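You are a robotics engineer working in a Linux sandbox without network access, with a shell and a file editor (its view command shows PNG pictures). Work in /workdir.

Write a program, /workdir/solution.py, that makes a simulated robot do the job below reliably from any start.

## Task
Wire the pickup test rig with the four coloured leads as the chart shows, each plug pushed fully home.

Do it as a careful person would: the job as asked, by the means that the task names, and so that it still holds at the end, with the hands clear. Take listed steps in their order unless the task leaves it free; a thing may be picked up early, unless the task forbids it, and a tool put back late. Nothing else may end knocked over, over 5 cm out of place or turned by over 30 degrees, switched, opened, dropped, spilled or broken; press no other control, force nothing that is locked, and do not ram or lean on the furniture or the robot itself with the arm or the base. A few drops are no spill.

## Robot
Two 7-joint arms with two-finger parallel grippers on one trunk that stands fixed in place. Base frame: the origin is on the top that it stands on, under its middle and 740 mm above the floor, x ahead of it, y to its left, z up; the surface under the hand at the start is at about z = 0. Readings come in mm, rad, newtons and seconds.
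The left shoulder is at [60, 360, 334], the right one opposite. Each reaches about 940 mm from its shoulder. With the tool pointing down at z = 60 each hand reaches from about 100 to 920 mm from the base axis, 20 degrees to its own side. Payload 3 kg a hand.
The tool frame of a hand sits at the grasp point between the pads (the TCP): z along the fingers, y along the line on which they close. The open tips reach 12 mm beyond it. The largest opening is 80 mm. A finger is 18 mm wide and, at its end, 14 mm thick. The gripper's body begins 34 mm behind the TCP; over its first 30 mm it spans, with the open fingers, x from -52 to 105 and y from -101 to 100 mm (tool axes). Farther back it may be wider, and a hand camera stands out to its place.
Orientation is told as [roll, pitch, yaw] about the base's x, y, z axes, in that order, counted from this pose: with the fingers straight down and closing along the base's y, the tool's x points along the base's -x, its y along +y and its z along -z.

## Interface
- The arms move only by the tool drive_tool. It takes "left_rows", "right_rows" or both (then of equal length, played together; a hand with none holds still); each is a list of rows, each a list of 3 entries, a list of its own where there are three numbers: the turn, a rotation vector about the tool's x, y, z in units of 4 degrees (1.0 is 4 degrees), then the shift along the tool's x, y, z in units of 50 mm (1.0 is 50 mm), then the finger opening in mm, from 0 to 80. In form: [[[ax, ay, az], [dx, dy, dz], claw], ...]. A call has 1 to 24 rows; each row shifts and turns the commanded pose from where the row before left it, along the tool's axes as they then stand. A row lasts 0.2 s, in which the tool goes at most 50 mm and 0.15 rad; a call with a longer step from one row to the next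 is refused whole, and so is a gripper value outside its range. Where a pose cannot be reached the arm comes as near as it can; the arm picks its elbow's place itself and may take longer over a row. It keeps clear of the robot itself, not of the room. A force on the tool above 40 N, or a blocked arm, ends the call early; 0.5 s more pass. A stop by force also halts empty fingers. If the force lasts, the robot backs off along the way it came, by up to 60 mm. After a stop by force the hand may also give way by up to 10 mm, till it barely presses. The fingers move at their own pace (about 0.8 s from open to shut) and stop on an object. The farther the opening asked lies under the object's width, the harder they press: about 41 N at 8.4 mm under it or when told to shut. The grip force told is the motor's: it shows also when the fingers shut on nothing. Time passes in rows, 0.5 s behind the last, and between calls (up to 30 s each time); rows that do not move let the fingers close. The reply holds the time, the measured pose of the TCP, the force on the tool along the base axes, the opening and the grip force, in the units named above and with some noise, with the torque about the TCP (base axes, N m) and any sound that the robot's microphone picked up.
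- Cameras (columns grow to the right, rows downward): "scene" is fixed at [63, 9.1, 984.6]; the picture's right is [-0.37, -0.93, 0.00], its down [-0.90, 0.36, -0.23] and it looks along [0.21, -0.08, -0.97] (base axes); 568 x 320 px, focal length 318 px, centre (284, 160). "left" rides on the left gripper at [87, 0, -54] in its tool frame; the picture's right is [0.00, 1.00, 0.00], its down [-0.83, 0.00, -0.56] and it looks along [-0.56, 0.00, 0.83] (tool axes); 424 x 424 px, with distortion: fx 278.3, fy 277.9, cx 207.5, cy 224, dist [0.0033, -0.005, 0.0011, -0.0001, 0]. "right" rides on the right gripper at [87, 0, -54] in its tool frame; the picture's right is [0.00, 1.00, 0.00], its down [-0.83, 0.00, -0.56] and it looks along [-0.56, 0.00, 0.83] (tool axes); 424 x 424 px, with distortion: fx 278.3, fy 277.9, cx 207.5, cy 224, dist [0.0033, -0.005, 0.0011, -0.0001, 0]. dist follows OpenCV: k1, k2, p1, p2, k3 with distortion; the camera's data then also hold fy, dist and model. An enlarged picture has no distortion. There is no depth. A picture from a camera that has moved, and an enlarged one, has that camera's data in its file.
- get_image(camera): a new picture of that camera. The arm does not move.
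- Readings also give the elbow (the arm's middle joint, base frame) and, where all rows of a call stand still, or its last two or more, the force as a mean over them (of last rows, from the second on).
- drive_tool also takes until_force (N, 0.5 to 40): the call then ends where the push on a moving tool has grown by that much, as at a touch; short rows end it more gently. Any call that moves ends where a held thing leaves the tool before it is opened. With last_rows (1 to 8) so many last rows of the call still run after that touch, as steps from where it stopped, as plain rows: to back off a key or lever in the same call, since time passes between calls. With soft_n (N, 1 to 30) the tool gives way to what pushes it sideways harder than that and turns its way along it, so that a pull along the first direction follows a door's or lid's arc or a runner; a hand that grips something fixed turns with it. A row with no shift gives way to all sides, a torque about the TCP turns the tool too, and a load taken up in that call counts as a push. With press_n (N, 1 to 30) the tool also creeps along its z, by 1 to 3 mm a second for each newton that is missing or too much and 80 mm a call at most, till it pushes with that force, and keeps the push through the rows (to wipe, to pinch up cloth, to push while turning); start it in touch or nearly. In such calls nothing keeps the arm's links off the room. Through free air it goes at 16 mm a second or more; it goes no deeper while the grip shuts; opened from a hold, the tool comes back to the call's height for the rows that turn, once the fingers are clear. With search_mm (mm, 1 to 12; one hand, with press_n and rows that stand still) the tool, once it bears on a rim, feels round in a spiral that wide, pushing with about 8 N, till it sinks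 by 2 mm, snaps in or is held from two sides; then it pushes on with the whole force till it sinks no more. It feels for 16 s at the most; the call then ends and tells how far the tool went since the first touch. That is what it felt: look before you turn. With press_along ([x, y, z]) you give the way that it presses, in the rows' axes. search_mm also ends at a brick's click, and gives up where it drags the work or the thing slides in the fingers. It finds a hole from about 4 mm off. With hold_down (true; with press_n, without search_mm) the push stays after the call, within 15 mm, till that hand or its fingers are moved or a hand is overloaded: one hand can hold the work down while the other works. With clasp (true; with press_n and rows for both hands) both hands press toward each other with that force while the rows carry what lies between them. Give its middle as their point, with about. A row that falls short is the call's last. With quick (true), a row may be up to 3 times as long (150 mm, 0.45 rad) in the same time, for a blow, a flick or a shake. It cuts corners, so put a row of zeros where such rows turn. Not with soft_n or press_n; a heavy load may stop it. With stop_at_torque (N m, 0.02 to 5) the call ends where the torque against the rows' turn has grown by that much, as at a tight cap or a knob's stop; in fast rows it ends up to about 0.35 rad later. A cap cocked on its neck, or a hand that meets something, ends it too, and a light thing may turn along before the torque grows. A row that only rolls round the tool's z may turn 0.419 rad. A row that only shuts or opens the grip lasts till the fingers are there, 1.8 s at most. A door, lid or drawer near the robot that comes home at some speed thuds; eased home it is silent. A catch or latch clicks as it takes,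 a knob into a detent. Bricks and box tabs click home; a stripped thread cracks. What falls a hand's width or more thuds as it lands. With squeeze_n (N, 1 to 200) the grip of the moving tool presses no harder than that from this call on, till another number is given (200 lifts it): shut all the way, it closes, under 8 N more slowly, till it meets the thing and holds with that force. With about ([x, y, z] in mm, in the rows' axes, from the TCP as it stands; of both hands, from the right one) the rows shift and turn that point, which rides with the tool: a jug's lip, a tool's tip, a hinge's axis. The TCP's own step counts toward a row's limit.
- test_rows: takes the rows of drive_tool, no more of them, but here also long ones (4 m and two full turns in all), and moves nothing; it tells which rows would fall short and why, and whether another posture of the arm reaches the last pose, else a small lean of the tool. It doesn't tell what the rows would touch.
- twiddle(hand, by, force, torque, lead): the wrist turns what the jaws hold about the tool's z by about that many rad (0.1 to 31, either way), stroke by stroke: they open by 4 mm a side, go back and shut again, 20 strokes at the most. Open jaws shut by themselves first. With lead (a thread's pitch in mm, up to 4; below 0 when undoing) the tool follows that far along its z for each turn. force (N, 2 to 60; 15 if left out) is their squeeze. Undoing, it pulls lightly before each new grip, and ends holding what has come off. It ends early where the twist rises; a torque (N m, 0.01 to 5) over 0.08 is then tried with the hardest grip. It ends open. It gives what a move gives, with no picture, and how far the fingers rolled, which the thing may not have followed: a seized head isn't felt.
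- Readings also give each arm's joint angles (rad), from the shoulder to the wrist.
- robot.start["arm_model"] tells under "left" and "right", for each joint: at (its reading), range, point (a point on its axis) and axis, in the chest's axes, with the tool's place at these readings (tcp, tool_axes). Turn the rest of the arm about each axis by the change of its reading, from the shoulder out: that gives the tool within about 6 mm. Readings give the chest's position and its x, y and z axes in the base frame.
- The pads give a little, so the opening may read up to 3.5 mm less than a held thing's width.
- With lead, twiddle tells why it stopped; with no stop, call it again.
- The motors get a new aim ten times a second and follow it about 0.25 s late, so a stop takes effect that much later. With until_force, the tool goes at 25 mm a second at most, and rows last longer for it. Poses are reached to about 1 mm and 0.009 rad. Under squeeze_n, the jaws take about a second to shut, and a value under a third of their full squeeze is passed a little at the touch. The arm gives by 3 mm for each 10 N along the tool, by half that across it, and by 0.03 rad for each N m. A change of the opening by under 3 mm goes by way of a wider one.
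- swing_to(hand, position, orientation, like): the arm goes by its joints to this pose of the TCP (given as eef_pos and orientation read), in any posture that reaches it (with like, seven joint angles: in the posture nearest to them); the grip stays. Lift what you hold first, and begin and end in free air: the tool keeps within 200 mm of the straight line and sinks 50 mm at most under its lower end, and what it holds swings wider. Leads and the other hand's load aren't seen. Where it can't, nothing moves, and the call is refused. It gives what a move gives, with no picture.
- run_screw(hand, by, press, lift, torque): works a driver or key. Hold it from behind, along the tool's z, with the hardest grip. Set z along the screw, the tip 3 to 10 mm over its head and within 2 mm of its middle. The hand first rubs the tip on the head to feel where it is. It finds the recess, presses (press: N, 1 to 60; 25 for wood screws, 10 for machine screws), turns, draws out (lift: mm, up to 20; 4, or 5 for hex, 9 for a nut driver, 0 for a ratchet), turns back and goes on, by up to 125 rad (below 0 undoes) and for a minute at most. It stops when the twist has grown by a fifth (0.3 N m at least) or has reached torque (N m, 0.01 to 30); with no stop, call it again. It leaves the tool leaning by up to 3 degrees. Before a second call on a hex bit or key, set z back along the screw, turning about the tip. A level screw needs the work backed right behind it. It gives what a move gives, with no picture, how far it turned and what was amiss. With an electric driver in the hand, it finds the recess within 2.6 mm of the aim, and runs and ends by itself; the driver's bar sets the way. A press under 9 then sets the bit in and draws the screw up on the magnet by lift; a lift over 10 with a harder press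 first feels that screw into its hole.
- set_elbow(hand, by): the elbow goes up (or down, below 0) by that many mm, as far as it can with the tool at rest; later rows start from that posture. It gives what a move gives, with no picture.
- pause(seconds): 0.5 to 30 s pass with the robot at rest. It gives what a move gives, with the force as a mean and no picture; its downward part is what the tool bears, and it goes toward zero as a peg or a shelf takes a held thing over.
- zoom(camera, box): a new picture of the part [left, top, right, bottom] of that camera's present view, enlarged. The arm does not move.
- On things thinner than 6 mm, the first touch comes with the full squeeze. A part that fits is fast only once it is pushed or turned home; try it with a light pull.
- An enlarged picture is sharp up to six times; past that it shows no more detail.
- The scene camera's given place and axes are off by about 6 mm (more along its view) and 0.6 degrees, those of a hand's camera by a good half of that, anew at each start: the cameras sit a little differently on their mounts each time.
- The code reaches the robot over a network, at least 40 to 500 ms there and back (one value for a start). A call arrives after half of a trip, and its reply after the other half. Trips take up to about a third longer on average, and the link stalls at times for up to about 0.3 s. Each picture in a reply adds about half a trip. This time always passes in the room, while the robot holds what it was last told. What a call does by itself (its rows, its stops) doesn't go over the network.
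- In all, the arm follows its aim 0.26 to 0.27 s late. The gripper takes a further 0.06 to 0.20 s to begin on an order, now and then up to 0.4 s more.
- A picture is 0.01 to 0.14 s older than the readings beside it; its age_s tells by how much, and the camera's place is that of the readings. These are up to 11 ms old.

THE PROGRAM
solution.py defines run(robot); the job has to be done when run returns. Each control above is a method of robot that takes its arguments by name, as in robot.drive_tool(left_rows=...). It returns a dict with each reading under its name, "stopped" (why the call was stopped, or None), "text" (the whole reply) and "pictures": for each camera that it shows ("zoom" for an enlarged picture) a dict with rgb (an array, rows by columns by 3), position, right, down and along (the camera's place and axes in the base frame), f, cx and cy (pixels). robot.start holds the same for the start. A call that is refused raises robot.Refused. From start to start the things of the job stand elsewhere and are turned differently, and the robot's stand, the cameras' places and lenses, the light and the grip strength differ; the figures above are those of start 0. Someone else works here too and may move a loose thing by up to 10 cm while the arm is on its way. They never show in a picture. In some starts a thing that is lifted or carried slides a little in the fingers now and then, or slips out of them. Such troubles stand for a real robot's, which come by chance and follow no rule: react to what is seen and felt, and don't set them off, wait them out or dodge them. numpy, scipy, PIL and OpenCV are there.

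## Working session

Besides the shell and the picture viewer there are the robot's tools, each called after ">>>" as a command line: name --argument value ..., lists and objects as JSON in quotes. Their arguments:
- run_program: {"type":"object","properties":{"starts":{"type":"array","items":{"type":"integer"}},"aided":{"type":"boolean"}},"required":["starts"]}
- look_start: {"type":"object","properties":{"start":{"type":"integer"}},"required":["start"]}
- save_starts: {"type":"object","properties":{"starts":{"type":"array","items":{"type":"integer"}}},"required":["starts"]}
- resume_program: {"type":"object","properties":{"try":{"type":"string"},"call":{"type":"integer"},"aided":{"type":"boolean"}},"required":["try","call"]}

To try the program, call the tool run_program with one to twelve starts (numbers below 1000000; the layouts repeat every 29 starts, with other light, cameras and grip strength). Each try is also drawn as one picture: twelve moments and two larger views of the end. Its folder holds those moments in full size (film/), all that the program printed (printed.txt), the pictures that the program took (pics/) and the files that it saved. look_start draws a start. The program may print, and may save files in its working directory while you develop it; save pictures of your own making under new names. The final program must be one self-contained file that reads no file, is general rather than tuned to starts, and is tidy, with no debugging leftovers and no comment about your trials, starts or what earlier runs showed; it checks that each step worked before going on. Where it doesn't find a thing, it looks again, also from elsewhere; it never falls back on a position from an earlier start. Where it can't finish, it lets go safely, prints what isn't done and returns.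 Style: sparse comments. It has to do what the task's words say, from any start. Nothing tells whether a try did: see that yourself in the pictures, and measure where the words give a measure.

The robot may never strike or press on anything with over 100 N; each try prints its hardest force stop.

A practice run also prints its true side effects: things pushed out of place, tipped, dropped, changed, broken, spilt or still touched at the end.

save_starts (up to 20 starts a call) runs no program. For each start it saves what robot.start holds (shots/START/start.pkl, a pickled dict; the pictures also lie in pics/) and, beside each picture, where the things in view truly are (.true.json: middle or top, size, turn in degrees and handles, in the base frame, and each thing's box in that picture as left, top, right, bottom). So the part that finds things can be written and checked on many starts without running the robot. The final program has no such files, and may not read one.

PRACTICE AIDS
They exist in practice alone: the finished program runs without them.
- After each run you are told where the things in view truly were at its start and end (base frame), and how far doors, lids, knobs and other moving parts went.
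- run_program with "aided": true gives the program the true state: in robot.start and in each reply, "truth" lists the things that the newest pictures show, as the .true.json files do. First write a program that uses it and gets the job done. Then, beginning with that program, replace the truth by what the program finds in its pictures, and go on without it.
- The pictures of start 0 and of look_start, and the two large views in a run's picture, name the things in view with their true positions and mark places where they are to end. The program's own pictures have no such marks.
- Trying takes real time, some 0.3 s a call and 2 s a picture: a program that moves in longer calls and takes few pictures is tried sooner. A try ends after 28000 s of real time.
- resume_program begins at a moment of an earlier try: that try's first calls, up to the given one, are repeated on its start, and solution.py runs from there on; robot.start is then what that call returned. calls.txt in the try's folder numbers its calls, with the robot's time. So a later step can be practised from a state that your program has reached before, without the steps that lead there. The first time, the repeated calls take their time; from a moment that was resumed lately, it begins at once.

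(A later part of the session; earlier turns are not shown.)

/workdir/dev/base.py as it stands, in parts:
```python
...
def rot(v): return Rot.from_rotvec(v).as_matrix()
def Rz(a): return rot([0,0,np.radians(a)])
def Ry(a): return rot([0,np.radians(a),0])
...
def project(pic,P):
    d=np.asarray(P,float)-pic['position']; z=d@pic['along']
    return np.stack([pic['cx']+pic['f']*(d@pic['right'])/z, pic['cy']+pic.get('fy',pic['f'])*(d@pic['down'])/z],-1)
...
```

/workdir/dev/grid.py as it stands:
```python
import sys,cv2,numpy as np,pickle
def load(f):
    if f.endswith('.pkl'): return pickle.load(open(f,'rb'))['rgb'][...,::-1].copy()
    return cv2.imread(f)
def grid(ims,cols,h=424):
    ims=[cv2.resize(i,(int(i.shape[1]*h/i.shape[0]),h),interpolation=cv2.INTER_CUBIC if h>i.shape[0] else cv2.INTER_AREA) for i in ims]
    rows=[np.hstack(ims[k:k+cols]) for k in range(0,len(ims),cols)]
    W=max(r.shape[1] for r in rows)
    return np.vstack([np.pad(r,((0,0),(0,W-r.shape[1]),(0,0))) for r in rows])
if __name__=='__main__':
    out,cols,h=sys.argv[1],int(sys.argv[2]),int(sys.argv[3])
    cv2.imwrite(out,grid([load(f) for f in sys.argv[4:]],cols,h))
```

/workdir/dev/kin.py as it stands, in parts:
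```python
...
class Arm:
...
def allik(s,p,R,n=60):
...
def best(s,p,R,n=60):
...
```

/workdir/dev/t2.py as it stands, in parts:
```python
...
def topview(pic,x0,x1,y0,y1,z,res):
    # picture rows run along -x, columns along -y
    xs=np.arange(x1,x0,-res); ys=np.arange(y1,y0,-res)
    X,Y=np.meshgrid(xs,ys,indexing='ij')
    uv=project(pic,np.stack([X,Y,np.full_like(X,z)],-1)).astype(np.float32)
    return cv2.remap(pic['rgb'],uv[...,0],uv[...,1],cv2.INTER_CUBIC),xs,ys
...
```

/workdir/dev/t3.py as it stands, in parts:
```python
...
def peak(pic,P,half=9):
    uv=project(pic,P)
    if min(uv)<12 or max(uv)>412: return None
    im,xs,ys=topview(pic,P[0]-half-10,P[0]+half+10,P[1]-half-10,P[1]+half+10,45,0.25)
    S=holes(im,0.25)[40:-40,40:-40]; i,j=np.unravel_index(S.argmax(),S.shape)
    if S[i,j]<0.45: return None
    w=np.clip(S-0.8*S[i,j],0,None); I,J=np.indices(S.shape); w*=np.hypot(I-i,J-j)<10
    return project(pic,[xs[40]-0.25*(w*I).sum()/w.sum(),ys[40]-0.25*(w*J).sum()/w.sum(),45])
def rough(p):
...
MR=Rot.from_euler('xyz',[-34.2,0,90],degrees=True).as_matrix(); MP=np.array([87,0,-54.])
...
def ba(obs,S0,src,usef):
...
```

```bash
cd /workdir; cut -c1-900 runs/011_start0/log.txt | sed 's/ F \[.*//' ; python3 dev/grid.py v/re4.png 3 424 runs/011_start0/{p1,p2,p3}.pkl
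```

```text
move left [570.9  91.9 380. ] err [ 0.6 -1.1  0.5] [ 0.   -0.06  0.  ] q [0.405, 0.059, 0.082, 1.869, -0.005, 1.211, 0.489]
move left [400 370 420] err [ 0.9  2.1 -1.6] [0. 0. 0.] q [0.204, -0.71, -0.187, 2.487, -0.126, 1.36, 0.089]
move right [ 444.9 -341.7  380. ] err [-1.2 -1.4 -1.2] [ 0.   -0.17  0.11] q [0.045, -0.543, 0.0, 2.482, 0.0, 1.199, 0.044]
move right [ 400 -370  420] err [1.  0.6 0.7] [ 0.11 -0.17  0.  ] q [0.021, -0.7, -0.038, 2.485, -0.024, 1.353, -0.003]
TEST right [300, -100, 60] {'stopped': None, 'text': 'every row is in reach', 'every row is in reach': ''}
TEST right [180, -260, 15] {'stopped': None, 'text': "right hand would fall short: row 2, 3 (row 2: the arm would meet the robot's body; short by 87.0 mm and 0.419 rad; no clear posture reaches the last pose from here; it does with the tool turned by [-0.262, -0.017, 0.0] rad about the base axes)", 'right hand would fall short': "row 2, 3 (row 2: the arm would meet the robot's body; short by 87.0 mm and 0.419 rad; no clear posture reaches the last pose from here; it does with the tool turned by [-0.262, -0.017, 0.0] rad about the base axes)"}
TEST left [150, -260, 15] {'stopped': None, 'text': "left hand would fall short: row 3 (row 3: the arm would meet the robot's body; short by 34.0 mm and 0.07 rad; no clear posture reaches the last pose from here)", 'left hand would fall short': "row 3 (row 3: the arm would meet the robot's body; short by 34.0 mm and 0.07 rad; no clear posture reaches the last pose from here)"}
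TEST left [400, -350, 400] {'stopped': None, 'text': 'left hand would fall short: row 3 (row 3: the arm would meet the other arm; short by 121.0 mm and 0.0 rad; no clear posture reaches the last pose from here)', 'left hand would fall short': 'row 3 (row 3: the arm would meet the other arm; short by 121.0 mm and 0.0 rad; no clear posture reaches the last pose from here)'}
TEST left [30, 0, 200] {'stopped': None, 'text': "left hand would fall short: row 3 (row 3: the arm would meet the robot's body; short by 56.0 mm and 0.0 rad; no clear posture reaches the last pose from here; it does with the tool turned by [-0.524, 0.0, 0.0] rad about the base axes)", 'left hand would fall short': "row 3 (row 3: the arm would meet the robot's body; short by 56.0 mm and 0.0 rad; no clear posture reaches the last pose from here; it does with the tool turned by [-0.524, 0.0, 0.0] rad about the base axes)"}
move right [260 -60 150] err [0.3 1.4 1.3] [-0.28  0.62 -0.08] q [0.339, 0.304, 0.34, 2.327, 0.511, 1.449, 0.396]
move right [ 220 -200  150] err [-1.8 -2.7 -1.5] [ 0.34 -0.11 -0.39] q [0.047, -0.216, 0.087, 3.025, 0.979, 1.236, 0.298]
move right [200 -60 200] err [-0.2  0.7  0.6] [-0.09 -0.01  0.25] q [0.389, -0.173, 0.485, 2.623, 0.613, 1.26, 0.473]
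move right [ 206 -256  100] err [-0.4 76.3 38.8] [ 7.61 13.78 21.78] q [-0.3, -1.534, 1.426, 3.032, 1.457, 1.82, 0.478]
move right [ 206 -256  100] err [ 0.2 75.8 38. ] [11.17 11.45 50.39] q [-0.319, -1.723, 1.482, 3.033, 1.534, 2.0, 0.487]
move right [ 206 -256  100] err [ 1.1 75.5 37.9] [14.33  8.91 78.76] q [-0.328, -1.721, 1.482, 3.03, 1.531, 1.998, 0.506]
move right [ 206 -256  100] err [ 1.8 74.  36.8] [ 17.25   5.51 106.68] q [-0.33, -1.717, 1.485, 3.03, 1.532, 1.995, 0.534]
move right [ 400 -370  420] err [-5.2 -0.1  0.5] [-0.   -0.06 -0.06] q [-0.986, -0.981, 0.663, 2.459, 0.538, 1.552, -0.585]
move left [330   0 250] err [-1.7 -2.   2.5] [ 0.34  0.11 -0.01] q [0.834, -0.178, 0.098, 2.492, 0.021, 0.833, -0.654]
move left [ 260 -250  100] err [ 1.9  1.  -0.3] [0.23 0.   0.1 ] q [1.103, 0.6, 0.155, 1.852, -0.138, 0.702, -0.229]
move left [ 206 -256   70] err [12.6  1.6  8.6] [-0.63  0.   -0.13] q [1.159, 0.625, 0.164, 1.887, -0.157, 0.634, -0.155]
[149.1, 123.4, 543.5]
move left [330   0 250] err [-1.1 -3.8  0.5] [0.   0.   0.27] q [0.817, -0.173, 0.117, 2.494, 0.028, 0.819, -0.653]
HAND left [ 280. -150.  170.]
move right [ 340 -300  350] err [ 2.4 -0.1 -0.6] [ 0.07 -0.11  0.22] q [-0.529, -1.068, 0.597, 2.737, 0.524, 1.41, -1.354]
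move left [ 280. -150.  170.] err [-0.7  2.2  0.8] [ 0.11 -0.36 -0.18] q [1.127, 0.192, 0.014, 2.368, 2.307, 0.475, -2.632]
move right [ 280.  -194.9  272.2] err [0.5 0.7 1.3] [-0.43 -0.11  0.05] q [-0.105, -1.145, 0.67, 2.972, 0.843, 1.285, -1.628]
move right [ 280.  -180.3  203.7] err [-2.2 -1.9 -0.6] [0.32 0.28 0.07] q [-0.215, -1.136, 1.012, 3.032, 1.197, 1.234, -1.766]
[121.8, 232.9, 625.7] [-186.1, -233.8, 505.5]
move left [280.  -89.4 188. ] err [ 0.6  0.9 -0.3] [-0.12  0.07 -0.22] q [1.079, 0.026, -0.005, 2.55, 2.22, 0.518, -2.592]
move left [340 300 350] err [-0.9 -0.5 -0.7] [ 0.16 -0.04  0.41] q [0.103, -0.894, 0.098, 2.775, 0.077, 1.258, -0.899]
HAND left [240. -60. 170.]
move right [ 340 -300  350] err [-0.1  0.9 -1.1] [0.21 0.01 0.1 ] q [-0.689, -1.182, 0.696, 2.724, 0.641, 1.513, -1.473]
move left [240. -60. 170.] err [-0.5 -0.6  1.2] [ 0.02  0.12 -0.25] q [1.182, -0.019, 0.016, 2.609, 2.192, 0.33, -2.491]
move right [ 240.  -121.9  262.8] err [3.2 1.5 2.6] [-0.4   0.   -0.33] q [-0.084, -1.353, 0.894, 2.993, 1.253, 1.44, -1.581]
move right [240.  -95.7 197.9] err [-1.2 -1.3 -1.7] [0.17 0.   0.07] q [-0.065, -1.229, 1.187, 3.019, 1.553, 1.278, -1.639]
[88.8, 289.5, 653.1] [-223.3, -268.1, 469.9]
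move left [240.   -3.4 198.3] err [ 0.  -1.1  0. ] [-0.32 -0.08  0.18] q [1.155, -0.243, -0.007, 2.791, 2.037, 0.328, -2.367]
move left [340 300 350] err [-1.7  0.   1.4] [0.45 0.26 0.01] q [-0.145, -0.93, 0.305, 2.761, 0.246, 1.3, -1.073]
HAND right [280.  20. 170.]
move left [340 300 350] err [0.4 0.  0.7] [-0.26 -0.35 -0.1 ] q [-0.141, -0.929, 0.298, 2.766, 0.251, 1.285, -1.079]
move right [280.  20. 170.] err [-0.9 -0.1  1.5] [ 0.17  0.38 -0.04] q [-0.403, -1.018, 1.499, 2.78, 2.091, 1.213, -1.904]
move left [280.   86.7 259.5] err [-0.3  0.8 -0.5] [0.08 0.1  0.05] q [0.429, -0.709, 0.442, 2.943, 0.929, 0.744, -1.422]
move left [280.   57.1 196. ] err [ 0.8 -0.1  0.6] [-0.1   0.1   0.05] q [0.506, -0.386, 0.508, 2.896, 1.152, 0.45, -1.583]
[-7.2, 350.0, 652.6] [-150.4, -181.1, 503.3]
move right [280.  -35.  201.2] err [ 0.2  0.8 -1.1] [ 0.11 -0.38  0.35] q [-0.307, -1.054, 1.295, 2.911, 1.953, 1.288, -1.929]
move right [ 340 -300  350] err [-2.  -0.5  0.7] [ 0.21  0.14 -0.01] q [-0.75, -1.23, 0.723, 2.714, 0.674, 1.564, -1.522]
HAND right [240. -40. 170.]
move left [340 300 350] err [-1.5  0.5  0.2] [-0.31 -0.04 -0.22] q [-0.141, -0.932, 0.297, 2.768, 0.251, 1.292, -1.082]
move right [240. -40. 170.] err [ 2.3 -0.6 -2.3] [-0.22  0.14 -0.18] q [-0.173, -1.155, 1.415, 2.96, 1.984, 1.25, -1.777]
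move left [240.   37.1 250.7] err [ 1.3 -0.8  1.6] [ 0.09 -0.1   0.22] q [0.576, -0.646, 0.539, 2.939, 1.23, 0.586, -1.475]
move left [240.    0.  191.3] err [-0.3 -0.2 -1.7] [-0.03  0.   -0.18] q [0.604, -0.267, 0.621, 2.81, 1.567, 0.323, -1.799]
[16.8, 330.2, 659.1] [-205.9, -229.8, 471.0]
move right [240.  -90.8 207.7] err [  0.9  14.9 -11.7] [ 0.12  0.28 -0.02] q [0.223, -0.733, 0.88, 3.032, 1.665, 0.792, -1.854]
move right [ 340 -300  350] err [ -96.8  221.3 -150.8] [33.86 -8.8  28.46] q [0.405, -0.632, 0.679, 3.033, 1.576, 0.642, -1.834]
```

View /workdir/v/re4.png

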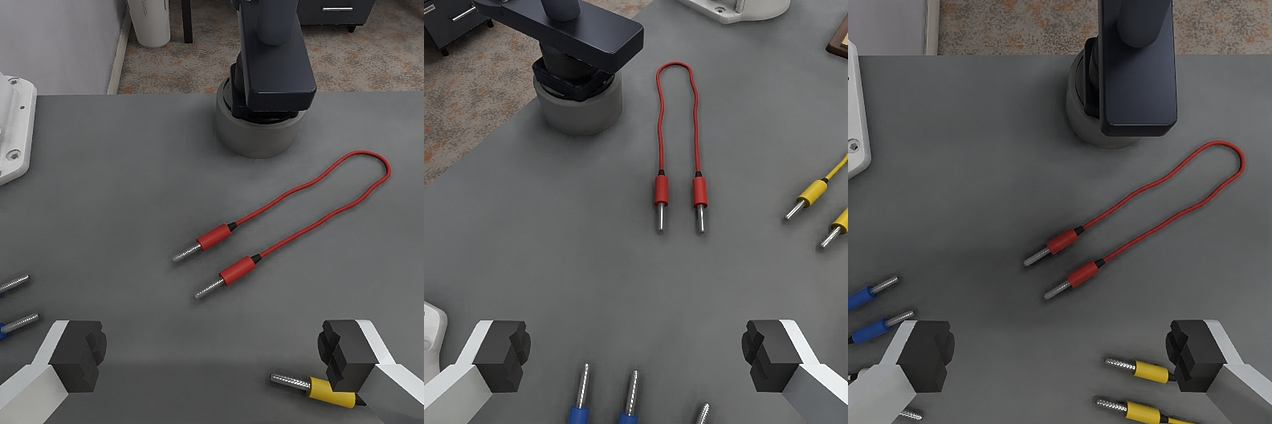

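```bash
cd /workdir
cat > dev/t4.py <<'EOF'
import sys,pickle,numpy as np,itertools
sys.path.insert(0,'dev')
from kin import *
np.set_printoptions(precision=2,suppress=True,linewidth=170)
st=pickle.load(open('shots/0/start.pkl','rb'))
arms={h:Arm(st,h) for h in('left','right')}
print(arms['left'].lo,arms['left'].hi)
def frame(z,x):
    z=np.array(z,float); z/=np.linalg.norm(z); x=np.array(x,float); x=x-z*(x@z); x/=np.linalg.norm(x)
    return np.column_stack([x,np.cross(z,x),z])
def nat(h,p,R):
    Q=allik(arms[h],np.array(p,float),R,120)
    Q=Q[(np.abs(Q[:,2])<0.45)&(np.abs(Q[:,1])<1.2)&(Q[:,5]>0)&(Q[:,3]>0.5)&(np.abs(Q[:,0])<1.8)]
    if not len(Q): return None
    return Q[np.argmin(np.abs(Q[:,2]))]
PTS=np.array([[x,y,z] for x in(-23,23) for y in(-101,-50,0,50,101) for z in(-36,)]+[[112,y,-50] for y in(-13,13)]+[[-52,0,-44],[0,0,12]],float)
def cfg(sg,H,a,psi,rho):
    M=Rz(psi)@Ry(rho); a=np.radians(a); e=a+np.radians(23)
    u=M@[0,sg*np.cos(a),-np.sin(a)]; zA=M@[0,-sg*np.sin(a),-np.cos(a)]; zB=M@[0,sg*np.cos(e),-np.sin(e)]
    return u,frame(zA,u),frame(zB,-zA-u)
if __name__=='__main__':
  for A,B,sg in(('right','left',-1),('left','right',1)):
    for hx,hz in((230,190),(280,190)):
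      for hy in(-160,-100,-40,20,80):
        H=np.array([hx,hy,hz],float); best=None
        for a,psi,rho in itertools.product((5,20,35,50,62),(-30,-15,0,15,30),(0,15,30)):
            u,RA,RB=cfg(sg,H,a,psi,rho); G=H+5.5*RA[:,2]-45*u
            P=np.vstack([H+PTS@RA.T,G+PTS@RB.T]); over=P[P[:,0]>hx+130-30]
            low=over[:,2].min() if len(over) else 999
            if low<140: continue
            qs=[nat(A,H,RA),nat(B,G-50*RB[:,2],RB)]
            if any(q is None for q in qs): continue
            c=max(max(q[3]-2.7,(0.6-q[5])*.5,(-3.3-q[6]),q[6]-1.7) for q in qs)
            if best is None or c<best[0]: best=(round(c,2),a,psi,rho,round(low),qs[0],qs[1])
        print(A,H,best)
EOF
time python3 dev/t4.py | sed 's/array//g; s/np.float64//g'
```

```text
[-2.86 -1.73 -2.86  0.1  -2.86 -0.58 -3.65] [2.86 1.73 2.86 3.04 2.86 3.12 2.08]
right [ 230. -160.  190.] ((0.13), 5, 15, 30, 169, ([ 0.64, -0.37,  0.04,  2.83,  0.33,  1.15, -1.34]), ([ 1.11, -0.14,  0.03,  2.75,  2.5 ,  0.69,  0.92]))
right [ 230. -100.  190.] ((0.13), 20, 15, 30, 162, ([ 0.82, -0.29, -0.09,  2.81,  0.62,  1.03, -1.43]), ([ 1.11, -0.33, -0.04,  2.83,  1.86,  0.55,  1.45]))
right [230. -40. 190.] ((0.15), 20, -15, 30, 155, ([ 0.89, -0.3 ,  0.03,  2.85,  1.04,  0.73, -1.15]), ([ 0.6 , -0.2 ,  0.05,  2.7 ,  1.13,  1.11,  1.4 ]))
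right [230.  20. 190.] ((0.06), 20, -30, 30, 155, ([ 1.07, -0.19,  0.03,  2.76,  1.3 ,  0.49, -1.  ]), ([ 0.84, -0.13, -0.33,  2.6 ,  0.82,  1.3 ,  1.31]))
right [230.  80. 190.] ((0.04), 50, -15, 30, 175, ([ 1.37, -0.05, -0.24,  2.64,  2.17,  0.57, -1.96]), ([ 0.55, -0.34,  0.05,  2.63,  0.48,  1.3 ,  1.74]))
right [ 280. -160.  190.] ((0.01), 5, 15, 30, 169, ([ 0.58, -0.24,  0.02,  2.71,  0.28,  1.16, -1.39]), ([ 1.39, -0.08, -0.38,  2.68,  2.33,  0.71,  0.97]))
right [ 280. -100.  190.] ((0.06), 20, 15, 30, 162, ([ 0.77, -0.18, -0.14,  2.68,  0.57,  1.07, -1.48]), ([ 0.48, -0.27,  0.42,  2.76,  1.75,  0.75,  1.5 ]))
right [280. -40. 190.] ((0.04), 20, -15, 30, 155, ([ 0.73, -0.2 ,  0.06,  2.74,  0.97,  0.79, -1.19]), ([ 0.76, -0.09, -0.19,  2.57,  1.05,  1.14,  1.4 ]))
right [280.  20. 190.] ((-0.05), 20, -15, 30, 155, ([ 0.45, -0.08,  0.45,  2.61,  1.04,  0.76, -1.15]), ([ 0.58, -0.17, -0.15,  2.65,  0.95,  1.21,  1.36]))
right [280.  80. 190.] ((-0.01), 20, -15, 30, 155, ([ 0.71,  0.05,  0.28,  2.47,  1.01,  0.69, -1.05]), ([ 0.05, -0.22,  0.2 ,  2.69,  0.88,  1.35,  1.26]))
left [ 230. -160.  190.] ((0.05), 50, 15, 30, 175, ([ 1.25,  0.13, -0.03,  2.41,  2.21,  0.51, -1.92]), ([ 0.32, -0.47,  0.07,  2.73,  0.39,  1.39,  1.6 ]))
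left [ 230. -100.  190.] ((0.21), 5, 30, 0, 185, ([ 1.04,  0.02,  0.18,  2.48, -0.04,  0.55,  0.2 ]), ([ 0.24, -0.32, -0.11,  2.91,  0.97,  1.32,  0.54]))
left [230. -40. 190.] ((0.04), 20, 30, 30, 155, ([ 0.78, -0.15,  0.35,  2.7 ,  1.34,  0.52, -1.  ]), ([ 0.42, -0.15,  0.04,  2.62,  0.82,  1.35,  1.26]))
left [230.  20. 190.] ((0.1), 20, 15, 30, 155, ([ 0.82, -0.25,  0.14,  2.8 ,  1.08,  0.73, -1.15]), ([ 0.71, -0.24, -0.11,  2.73,  1.08,  1.11,  1.4 ]))
left [230.  80. 190.] ((0.15), 20, 0, 30, 162, ([ 0.83, -0.33, -0.06,  2.85,  0.79,  0.9 , -1.29]), ([ 1.23, -0.3 , -0.38,  2.79,  1.39,  0.74,  1.5 ]))
left [ 280. -160.  190.] ((-0.02), 5, 30, 15, 159, ([ 1.08,  0.21,  0.05,  2.23,  0.41,  0.64, -0.23]), ([ 0.17, -0.09, -0.22,  2.66,  0.74,  1.49,  0.73]))
left [ 280. -100.  190.] ((-0.01), 5, 30, 15, 159, ([ 1.13,  0.08, -0.04,  2.4 ,  0.47,  0.61, -0.33]), ([ 0.15, -0.08, -0.02,  2.66,  0.89,  1.43,  0.78]))
left [280. -40. 190.] ((-0.04), 20, 15, 30, 155, ([ 1.24, -0.04, -0.31,  2.56,  1.01,  0.71, -1.1 ]), ([ 0.18, -0.19,  0.19,  2.66,  0.95,  1.28,  1.31]))
left [280.  20. 190.] ((0.0), 20, 15, 30, 155, ([ 1.05, -0.16, -0.22,  2.7 ,  0.94,  0.74, -1.15]), ([ 0.97, -0.13, -0.44,  2.6 ,  1.  ,  1.14,  1.4 ]))
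left [280.  80. 190.] ((0.11), 35, 0, 30, 174, ([ 0.47, -0.24,  0.15,  2.81,  1.1 ,  0.96, -1.63]), ([ 0.58, -0.14,  0.18,  2.54,  1.  ,  0.97,  1.79]))
real	0m26.906s
user	0m26.783s
sys	0m0.178s
```

```bash
cd /workdir; sed -i 's/frame(zB,-zA-u)/frame(zB,zA)/' dev/t4.py; time python3 dev/t4.py | sed 's/array//g; s/np.float64//g'
```

```text
[-2.86 -1.73 -2.86  0.1  -2.86 -0.58 -3.65] [2.86 1.73 2.86 3.04 2.86 3.12 2.08]
right [ 230. -160.  190.] ((0.13), 5, 15, 30, 169, ([ 0.64, -0.37,  0.04,  2.83,  0.33,  1.15, -1.34]), ([ 1.  , -0.14,  0.14,  2.75,  2.49,  0.7 , -2.2 ]))
right [ 230. -100.  190.] ((0.1), 50, 30, 30, 999, ([ 0.72, -0.19, -0.19,  2.8 ,  0.93,  1.21, -1.96]), ([ 0.98, -0.3 ,  0.07,  2.68,  0.95,  0.66, -0.67]))
right [230. -40. 190.] ((0.13), 50, 15, 30, 175, ([ 1.16, -0.21, -0.44,  2.83,  1.25,  0.95, -1.87]), ([ 0.86, -0.36,  0.  ,  2.7 ,  0.79,  0.91, -0.91]))
right [230.  20. 190.] ((0.06), 20, -30, 30, 155, ([ 1.07, -0.19,  0.03,  2.76,  1.3 ,  0.49, -1.  ]), ([ 0.36, -0.13,  0.15,  2.59,  0.86,  1.34, -1.87]))
right [230.  80. 190.] ((0.01), 62, -15, 30, 201, ([ 1.1 , -0.04,  0.01,  2.71,  2.49,  0.74, -2.25]), ([ 0.69, -0.28,  0.03,  2.52,  0.31,  1.35, -1.24]))
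right [ 280. -160.  190.] ((0.01), 5, 15, 30, 169, ([ 0.58, -0.24,  0.02,  2.71,  0.28,  1.16, -1.39]), ([ 1.16, -0.08, -0.14,  2.68,  2.33,  0.72, -2.16]))
right [ 280. -100.  190.] ((0.04), 35, 15, 30, 154, ([ 0.5 , -0.19,  0.05,  2.74,  0.86,  1.1 , -1.72]), ([ 1.04, -0.22, -0.15,  2.65,  1.16,  0.68, -1.19]))
right [280. -40. 190.] ((0.04), 5, -15, 15, 159, ([ 0.81, -0.21,  0.09,  2.71,  0.46,  0.71, -0.76]), ([ 0.09, -0.15,  0.44,  2.74,  1.46,  1.16, -2.25]))
right [280.  20. 190.] ((-0.06), 20, -15, 30, 155, ([ 0.45, -0.08,  0.45,  2.61,  1.04,  0.76, -1.15]), ([ 0.13, -0.17,  0.28,  2.64,  1.  ,  1.27, -1.82]))
right [280.  80. 190.] ((-0.1), 62, 0, 30, 172, ([ 1.09,  0.06, -0.19,  2.6 ,  1.95,  0.92, -2.06]), ([ 0.54, -0.24,  0.04,  2.5 ,  0.38,  1.31, -1.15]))
left [ 230. -160.  190.] ((-0.03), 62, 15, 30, 201, ([ 1.19,  0.13,  0.  ,  2.47,  2.57,  0.66, -2.25]), ([ 0.61, -0.43, -0.07,  2.66,  0.21,  1.39, -1.34]))
left [ 230. -100.  190.] ((-0.04), 62, 0, 30, 172, ([ 0.89,  0.03,  0.16,  2.62,  2.1 ,  0.84, -2.11]), ([ 0.66, -0.41, -0.05,  2.66,  0.36,  1.3 , -1.1 ]))
left [230. -40. 190.] ((0.03), 50, 0, 30, 175, ([ 1.05, -0.11, -0.07,  2.73,  1.74,  0.77, -1.87]), ([ 0.59, -0.4 ,  0.06,  2.7 ,  0.63,  1.17, -1.19]))
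left [230.  20. 190.] ((0.08), 50, -15, 30, 175, ([ 1.15, -0.17, -0.38,  2.78,  1.31,  0.96, -1.87]), ([ 0.88, -0.41, -0.07,  2.74,  0.74,  0.92, -0.91]))
left [230.  80. 190.] ((0.07), 50, -30, 30, 999, ([ 0.59, -0.15,  0.  ,  2.77,  0.99,  1.22, -1.96]), ([ 1.01, -0.36,  0.01,  2.74,  0.92,  0.66, -0.67]))
left [ 280. -160.  190.] ((-0.1), 62, 0, 30, 172, ([ 1.13,  0.2 , -0.11,  2.39,  2.03,  0.84, -2.01]), ([ 0.32, -0.36,  0.08,  2.6 ,  0.31,  1.37, -1.29]))
left [ 280. -100.  190.] ((-0.14), 62, 0, 30, 172, ([ 0.78,  0.09,  0.16,  2.54,  1.97,  0.88, -2.06]), ([ 0.65, -0.28, -0.1 ,  2.53,  0.33,  1.31, -1.15]))
left [280. -40. 190.] ((-0.03), 20, 15, 30, 155, ([ 1.24, -0.04, -0.31,  2.56,  1.01,  0.71, -1.1 ]), ([ 0.35, -0.18,  0.02,  2.67,  0.93,  1.26, -1.82]))
left [280.  20. 190.] ((-0.13), 62, -30, 30, 172, ([ 0.73,  0.07, -0.15,  2.57,  1.2 ,  1.31, -2.06]), ([ 0.73, -0.27,  0.02,  2.57,  0.64,  1.01, -0.67]))
left [280.  80. 190.] ((-0.05), 50, -30, 30, 999, ([ 0.79, -0.04, -0.27,  2.64,  0.92,  1.25, -1.96]), ([ 1.03, -0.27, -0.13,  2.64,  0.85,  0.7 , -0.71]))
real	0m23.198s
user	0m23.232s
sys	0m0.129s
```

```bash
cd /workdir; cat > dev/t5.py <<'EOF'
import sys,pickle,numpy as np,cv2,json,glob
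sys.path.insert(0,'dev')
from base import *
from t2 import topview
from t3 import *
from grid import grid
def calib(s,h):
    ps=[pickle.load(open(f'runs/010_start{s}/{h}{n}.pkl','rb')) for n in ('1','1a','1b','2','3','4')]
    S0=rough(ps[0]); obs=[(p,k,peak(p,S0[k],12)) for p in ps for k in range(8)]; obs=[o for o in obs if o[2] is not None]
    x=ba(obs,S0,'read',0)[0]
    for p in ps:
        C=p['R']@MR@rot(x[3:6]); p['position']=p['tcp']+p['R']@(MP+x[:3]); p['right'],p['down'],p['along']=C.T
    return ps,x[8:].reshape(-1,2)
def truth(s):
    out={}
    for f in glob.glob(f'shots/{s}/pics/*.true.json'):
        for t in json.load(open(f))['things']:
            if 'plug' in t['name']: out[tuple(t['centre'])]=t['name'].split()[0]
    return out
if __name__=='__main__':
  D={}; ims=[]
  for s in (0,5,7,8,13,16,17,21,25,26):
    for h in('left','right'):
        ps,S=calib(s,h); D[s,h]=(ps,S)
        p=ps[0]; im,xs,ys=topview(p,150,330,-250,150,0,2); tab=np.median(im.reshape(-1,3),0)
        line='%d %s %s'%(s,h[0],tab)
        seen=set()
        for c,n in truth(s).items():
            uv=project(p,c)
            if n in seen or min(uv)<10 or max(uv)>414: continue
            seen.add(n); u,v=uv.astype(int); w=p['rgb'][v-3:v+4,u-3:u+4].reshape(-1,3)/tab
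            k=np.argsort(w.sum(1) if n=='white' else np.ptp(w,axis=1))[-15:]
            line+=' %s%s'%(n[0],np.median(w[k],0))
        print(line)
  pickle.dump(D,open('dev/cal.pkl','wb'))
EOF
python3 dev/t5.py
```

```text
0 l [86. 84. 82.] r[1.44 0.44 0.43] y[1.97 1.67 0.55] b[0.4  0.64 1.2 ] w[1.76 1.71 1.67]
0 r [107. 108. 107.] r[1.37 0.43 0.4 ] y[1.86 1.57 0.54] b[0.38 0.64 1.21] w[1.83 1.8  1.73]
5 l [119. 110. 103.] r[1.47 0.49 0.46] y[1.9  1.64 0.46] b[0.4  0.65 1.21] w[1.99 2.01 1.97]
5 r [139. 125. 118.] r[1.42 0.47 0.44] y[1.81 1.61 0.49] b[0.41 0.66 1.19] w[1.83 1.95 1.9 ]
7 l [89. 83. 80.] r[1.48 0.46 0.42] y[1.91 1.61 0.38] b[0.43 0.7  1.31] w[1.89 1.89 1.84]
7 r [82. 78. 75.] r[1.63 0.54 0.52] y[1.99 1.69 0.49] b[0.43 0.71 1.33] w[1.95 1.92 1.88]
8 l [100.  91.  82.] r[1.58 0.62 0.57] y[2.05 1.8  0.56] b[0.45 0.74 1.39] w[2.09 2.12 2.09]
8 r [128. 114. 103.] r[1.57 0.68 0.65] y[1.92 1.68 0.58] b[0.46 0.75 1.38] w[1.99 2.11 2.09]
13 l [127. 118. 108.] r[1.5  0.51 0.47] y[1.88 1.65 0.44] b[0.43 0.73 1.37] w[1.9  1.92 1.88]
13 r [134. 132. 126.] r[1.54 0.58 0.55] y[1.82 1.58 0.48] b[0.51 0.78 1.38] w[1.9  1.92 1.9 ]
16 l [105.  96.  91.] r[1.48 0.5  0.47] y[1.97 1.72 0.42] b[0.34 0.6  1.14] w[2.02 2.05 1.99]
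16 r [124. 111. 104.] r[1.46 0.55 0.51] y[1.85 1.59 0.45] b[0.39 0.67 1.25] w[1.92 1.92 1.87]
17 l [115. 102.  92.] r[1.43 0.51 0.48] y[1.94 1.7  0.47] b[0.4  0.67 1.24] w[1.93 1.97 1.9 ]
17 r [109.  99.  91.] r[1.4  0.54 0.51] y[1.83 1.58 0.44] b[0.39 0.66 1.25] w[1.92 1.93 1.89]
21 l [96. 90. 84.] r[1.54 0.51 0.46] y[2.06 1.77 0.48] b[0.42 0.67 1.23] w[2.09 2.09 2.01]
21 r [109.  99.  91.] r[1.53 0.53 0.49] y[1.96 1.71 0.48] b[0.43 0.7  1.31] w[2.02 2.03 1.96]
25 l [91. 84. 80.] r[1.52 0.46 0.44] y[2.   1.71 0.38] b[0.4  0.65 1.25]
25 r [116. 110. 105.] r[1.49 0.5  0.47] y[1.89 1.63 0.43] b[0.4  0.68 1.27] w[1.77 1.76 1.7 ]
26 l [109. 105. 100.] r[1.55 0.52 0.49] y[1.86 1.62 0.39] b[0.39 0.67 1.24] w[1.74 1.77 1.71]
26 r [99. 95. 89.] r[1.48 0.52 0.47] y[1.79 1.55 0.38] b[0.37 0.65 1.24] w[1.85 1.86 1.81]
```

```bash
cd /workdir; df -h . | tail -1; du -sh runs; ls runs/011_start0/pics | head -20; head -12 runs/011_start0/calls.txt | cut -c1-200; cat > dev/t6.py <<'EOF'
import sys,pickle,numpy as np,cv2
sys.path.insert(0,'dev')
from base import *
from t2 import topview
from grid import grid
D=pickle.load(open('dev/cal.pkl','rb'))
ims=[]
for s,h,k in((7,'left',0),(7,'right',0)):
    ps,S=D[s,h]; c=(S[0]+S[6])/2; e=(S[0]-S[6])/343; o=S[0]-220*e
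    xs=np.arange(130,-50,-.4); ys=np.arange(290,-290,-.4); X,Y=np.meshgrid(xs,ys,indexing='ij')
    P=np.stack([o[0]+X*e[1]+Y*e[0],o[1]-X*e[0]+Y*e[1],0*X+43],-1); uv=project(ps[k],P).astype(np.float32)
    im=cv2.remap(ps[k]['rgb'],uv[...,0],uv[...,1],2)[...,::-1].copy()
    for y in range(-280,281,20): j=int((290-y)/.4); cv2.line(im,(j,430),(j,449),(0,0,255)); cv2.putText(im,str(y),(j-14,425),0,.35,(0,255,255))
    for x in range(-40,121,20): i=int((130-x)/.4); cv2.line(im,(0,i),(1450,i),(0,0,255)); cv2.putText(im,str(x),(2,i-2),0,.4,(0,255,255))
    ims.append(im)
cv2.imwrite('v/rig.png',np.vstack(ims))
EOF
python3 dev/t6.py
```

```text
/dev/vda        252G  1.8G   80G   3% /
216M	runs
000_left.json
000_left.png
000_right.json
000_right.png
000_scene.json
000_scene.png
013_zoom.json
013_zoom.png
017_zoom.json
017_zoom.png
020_zoom.json
020_zoom.png
031_scene.json
031_scene.png
038_scene.json
038_scene.png
047_scene.json
047_scene.png
055_scene.json
055_scene.png
1 1.0 s drive_tool
2 4.0 s drive_tool
3 4.8 s drive_tool
4 5.8 s drive_tool
5 5.8 s test_rows
6 5.9 s test_rows
7 6.0 s test_rows
8 6.1 s test_rows
9 6.1 s test_rows
10 8.9 s drive_tool
11 9.9 s pause
12 10.0 s zoom
```

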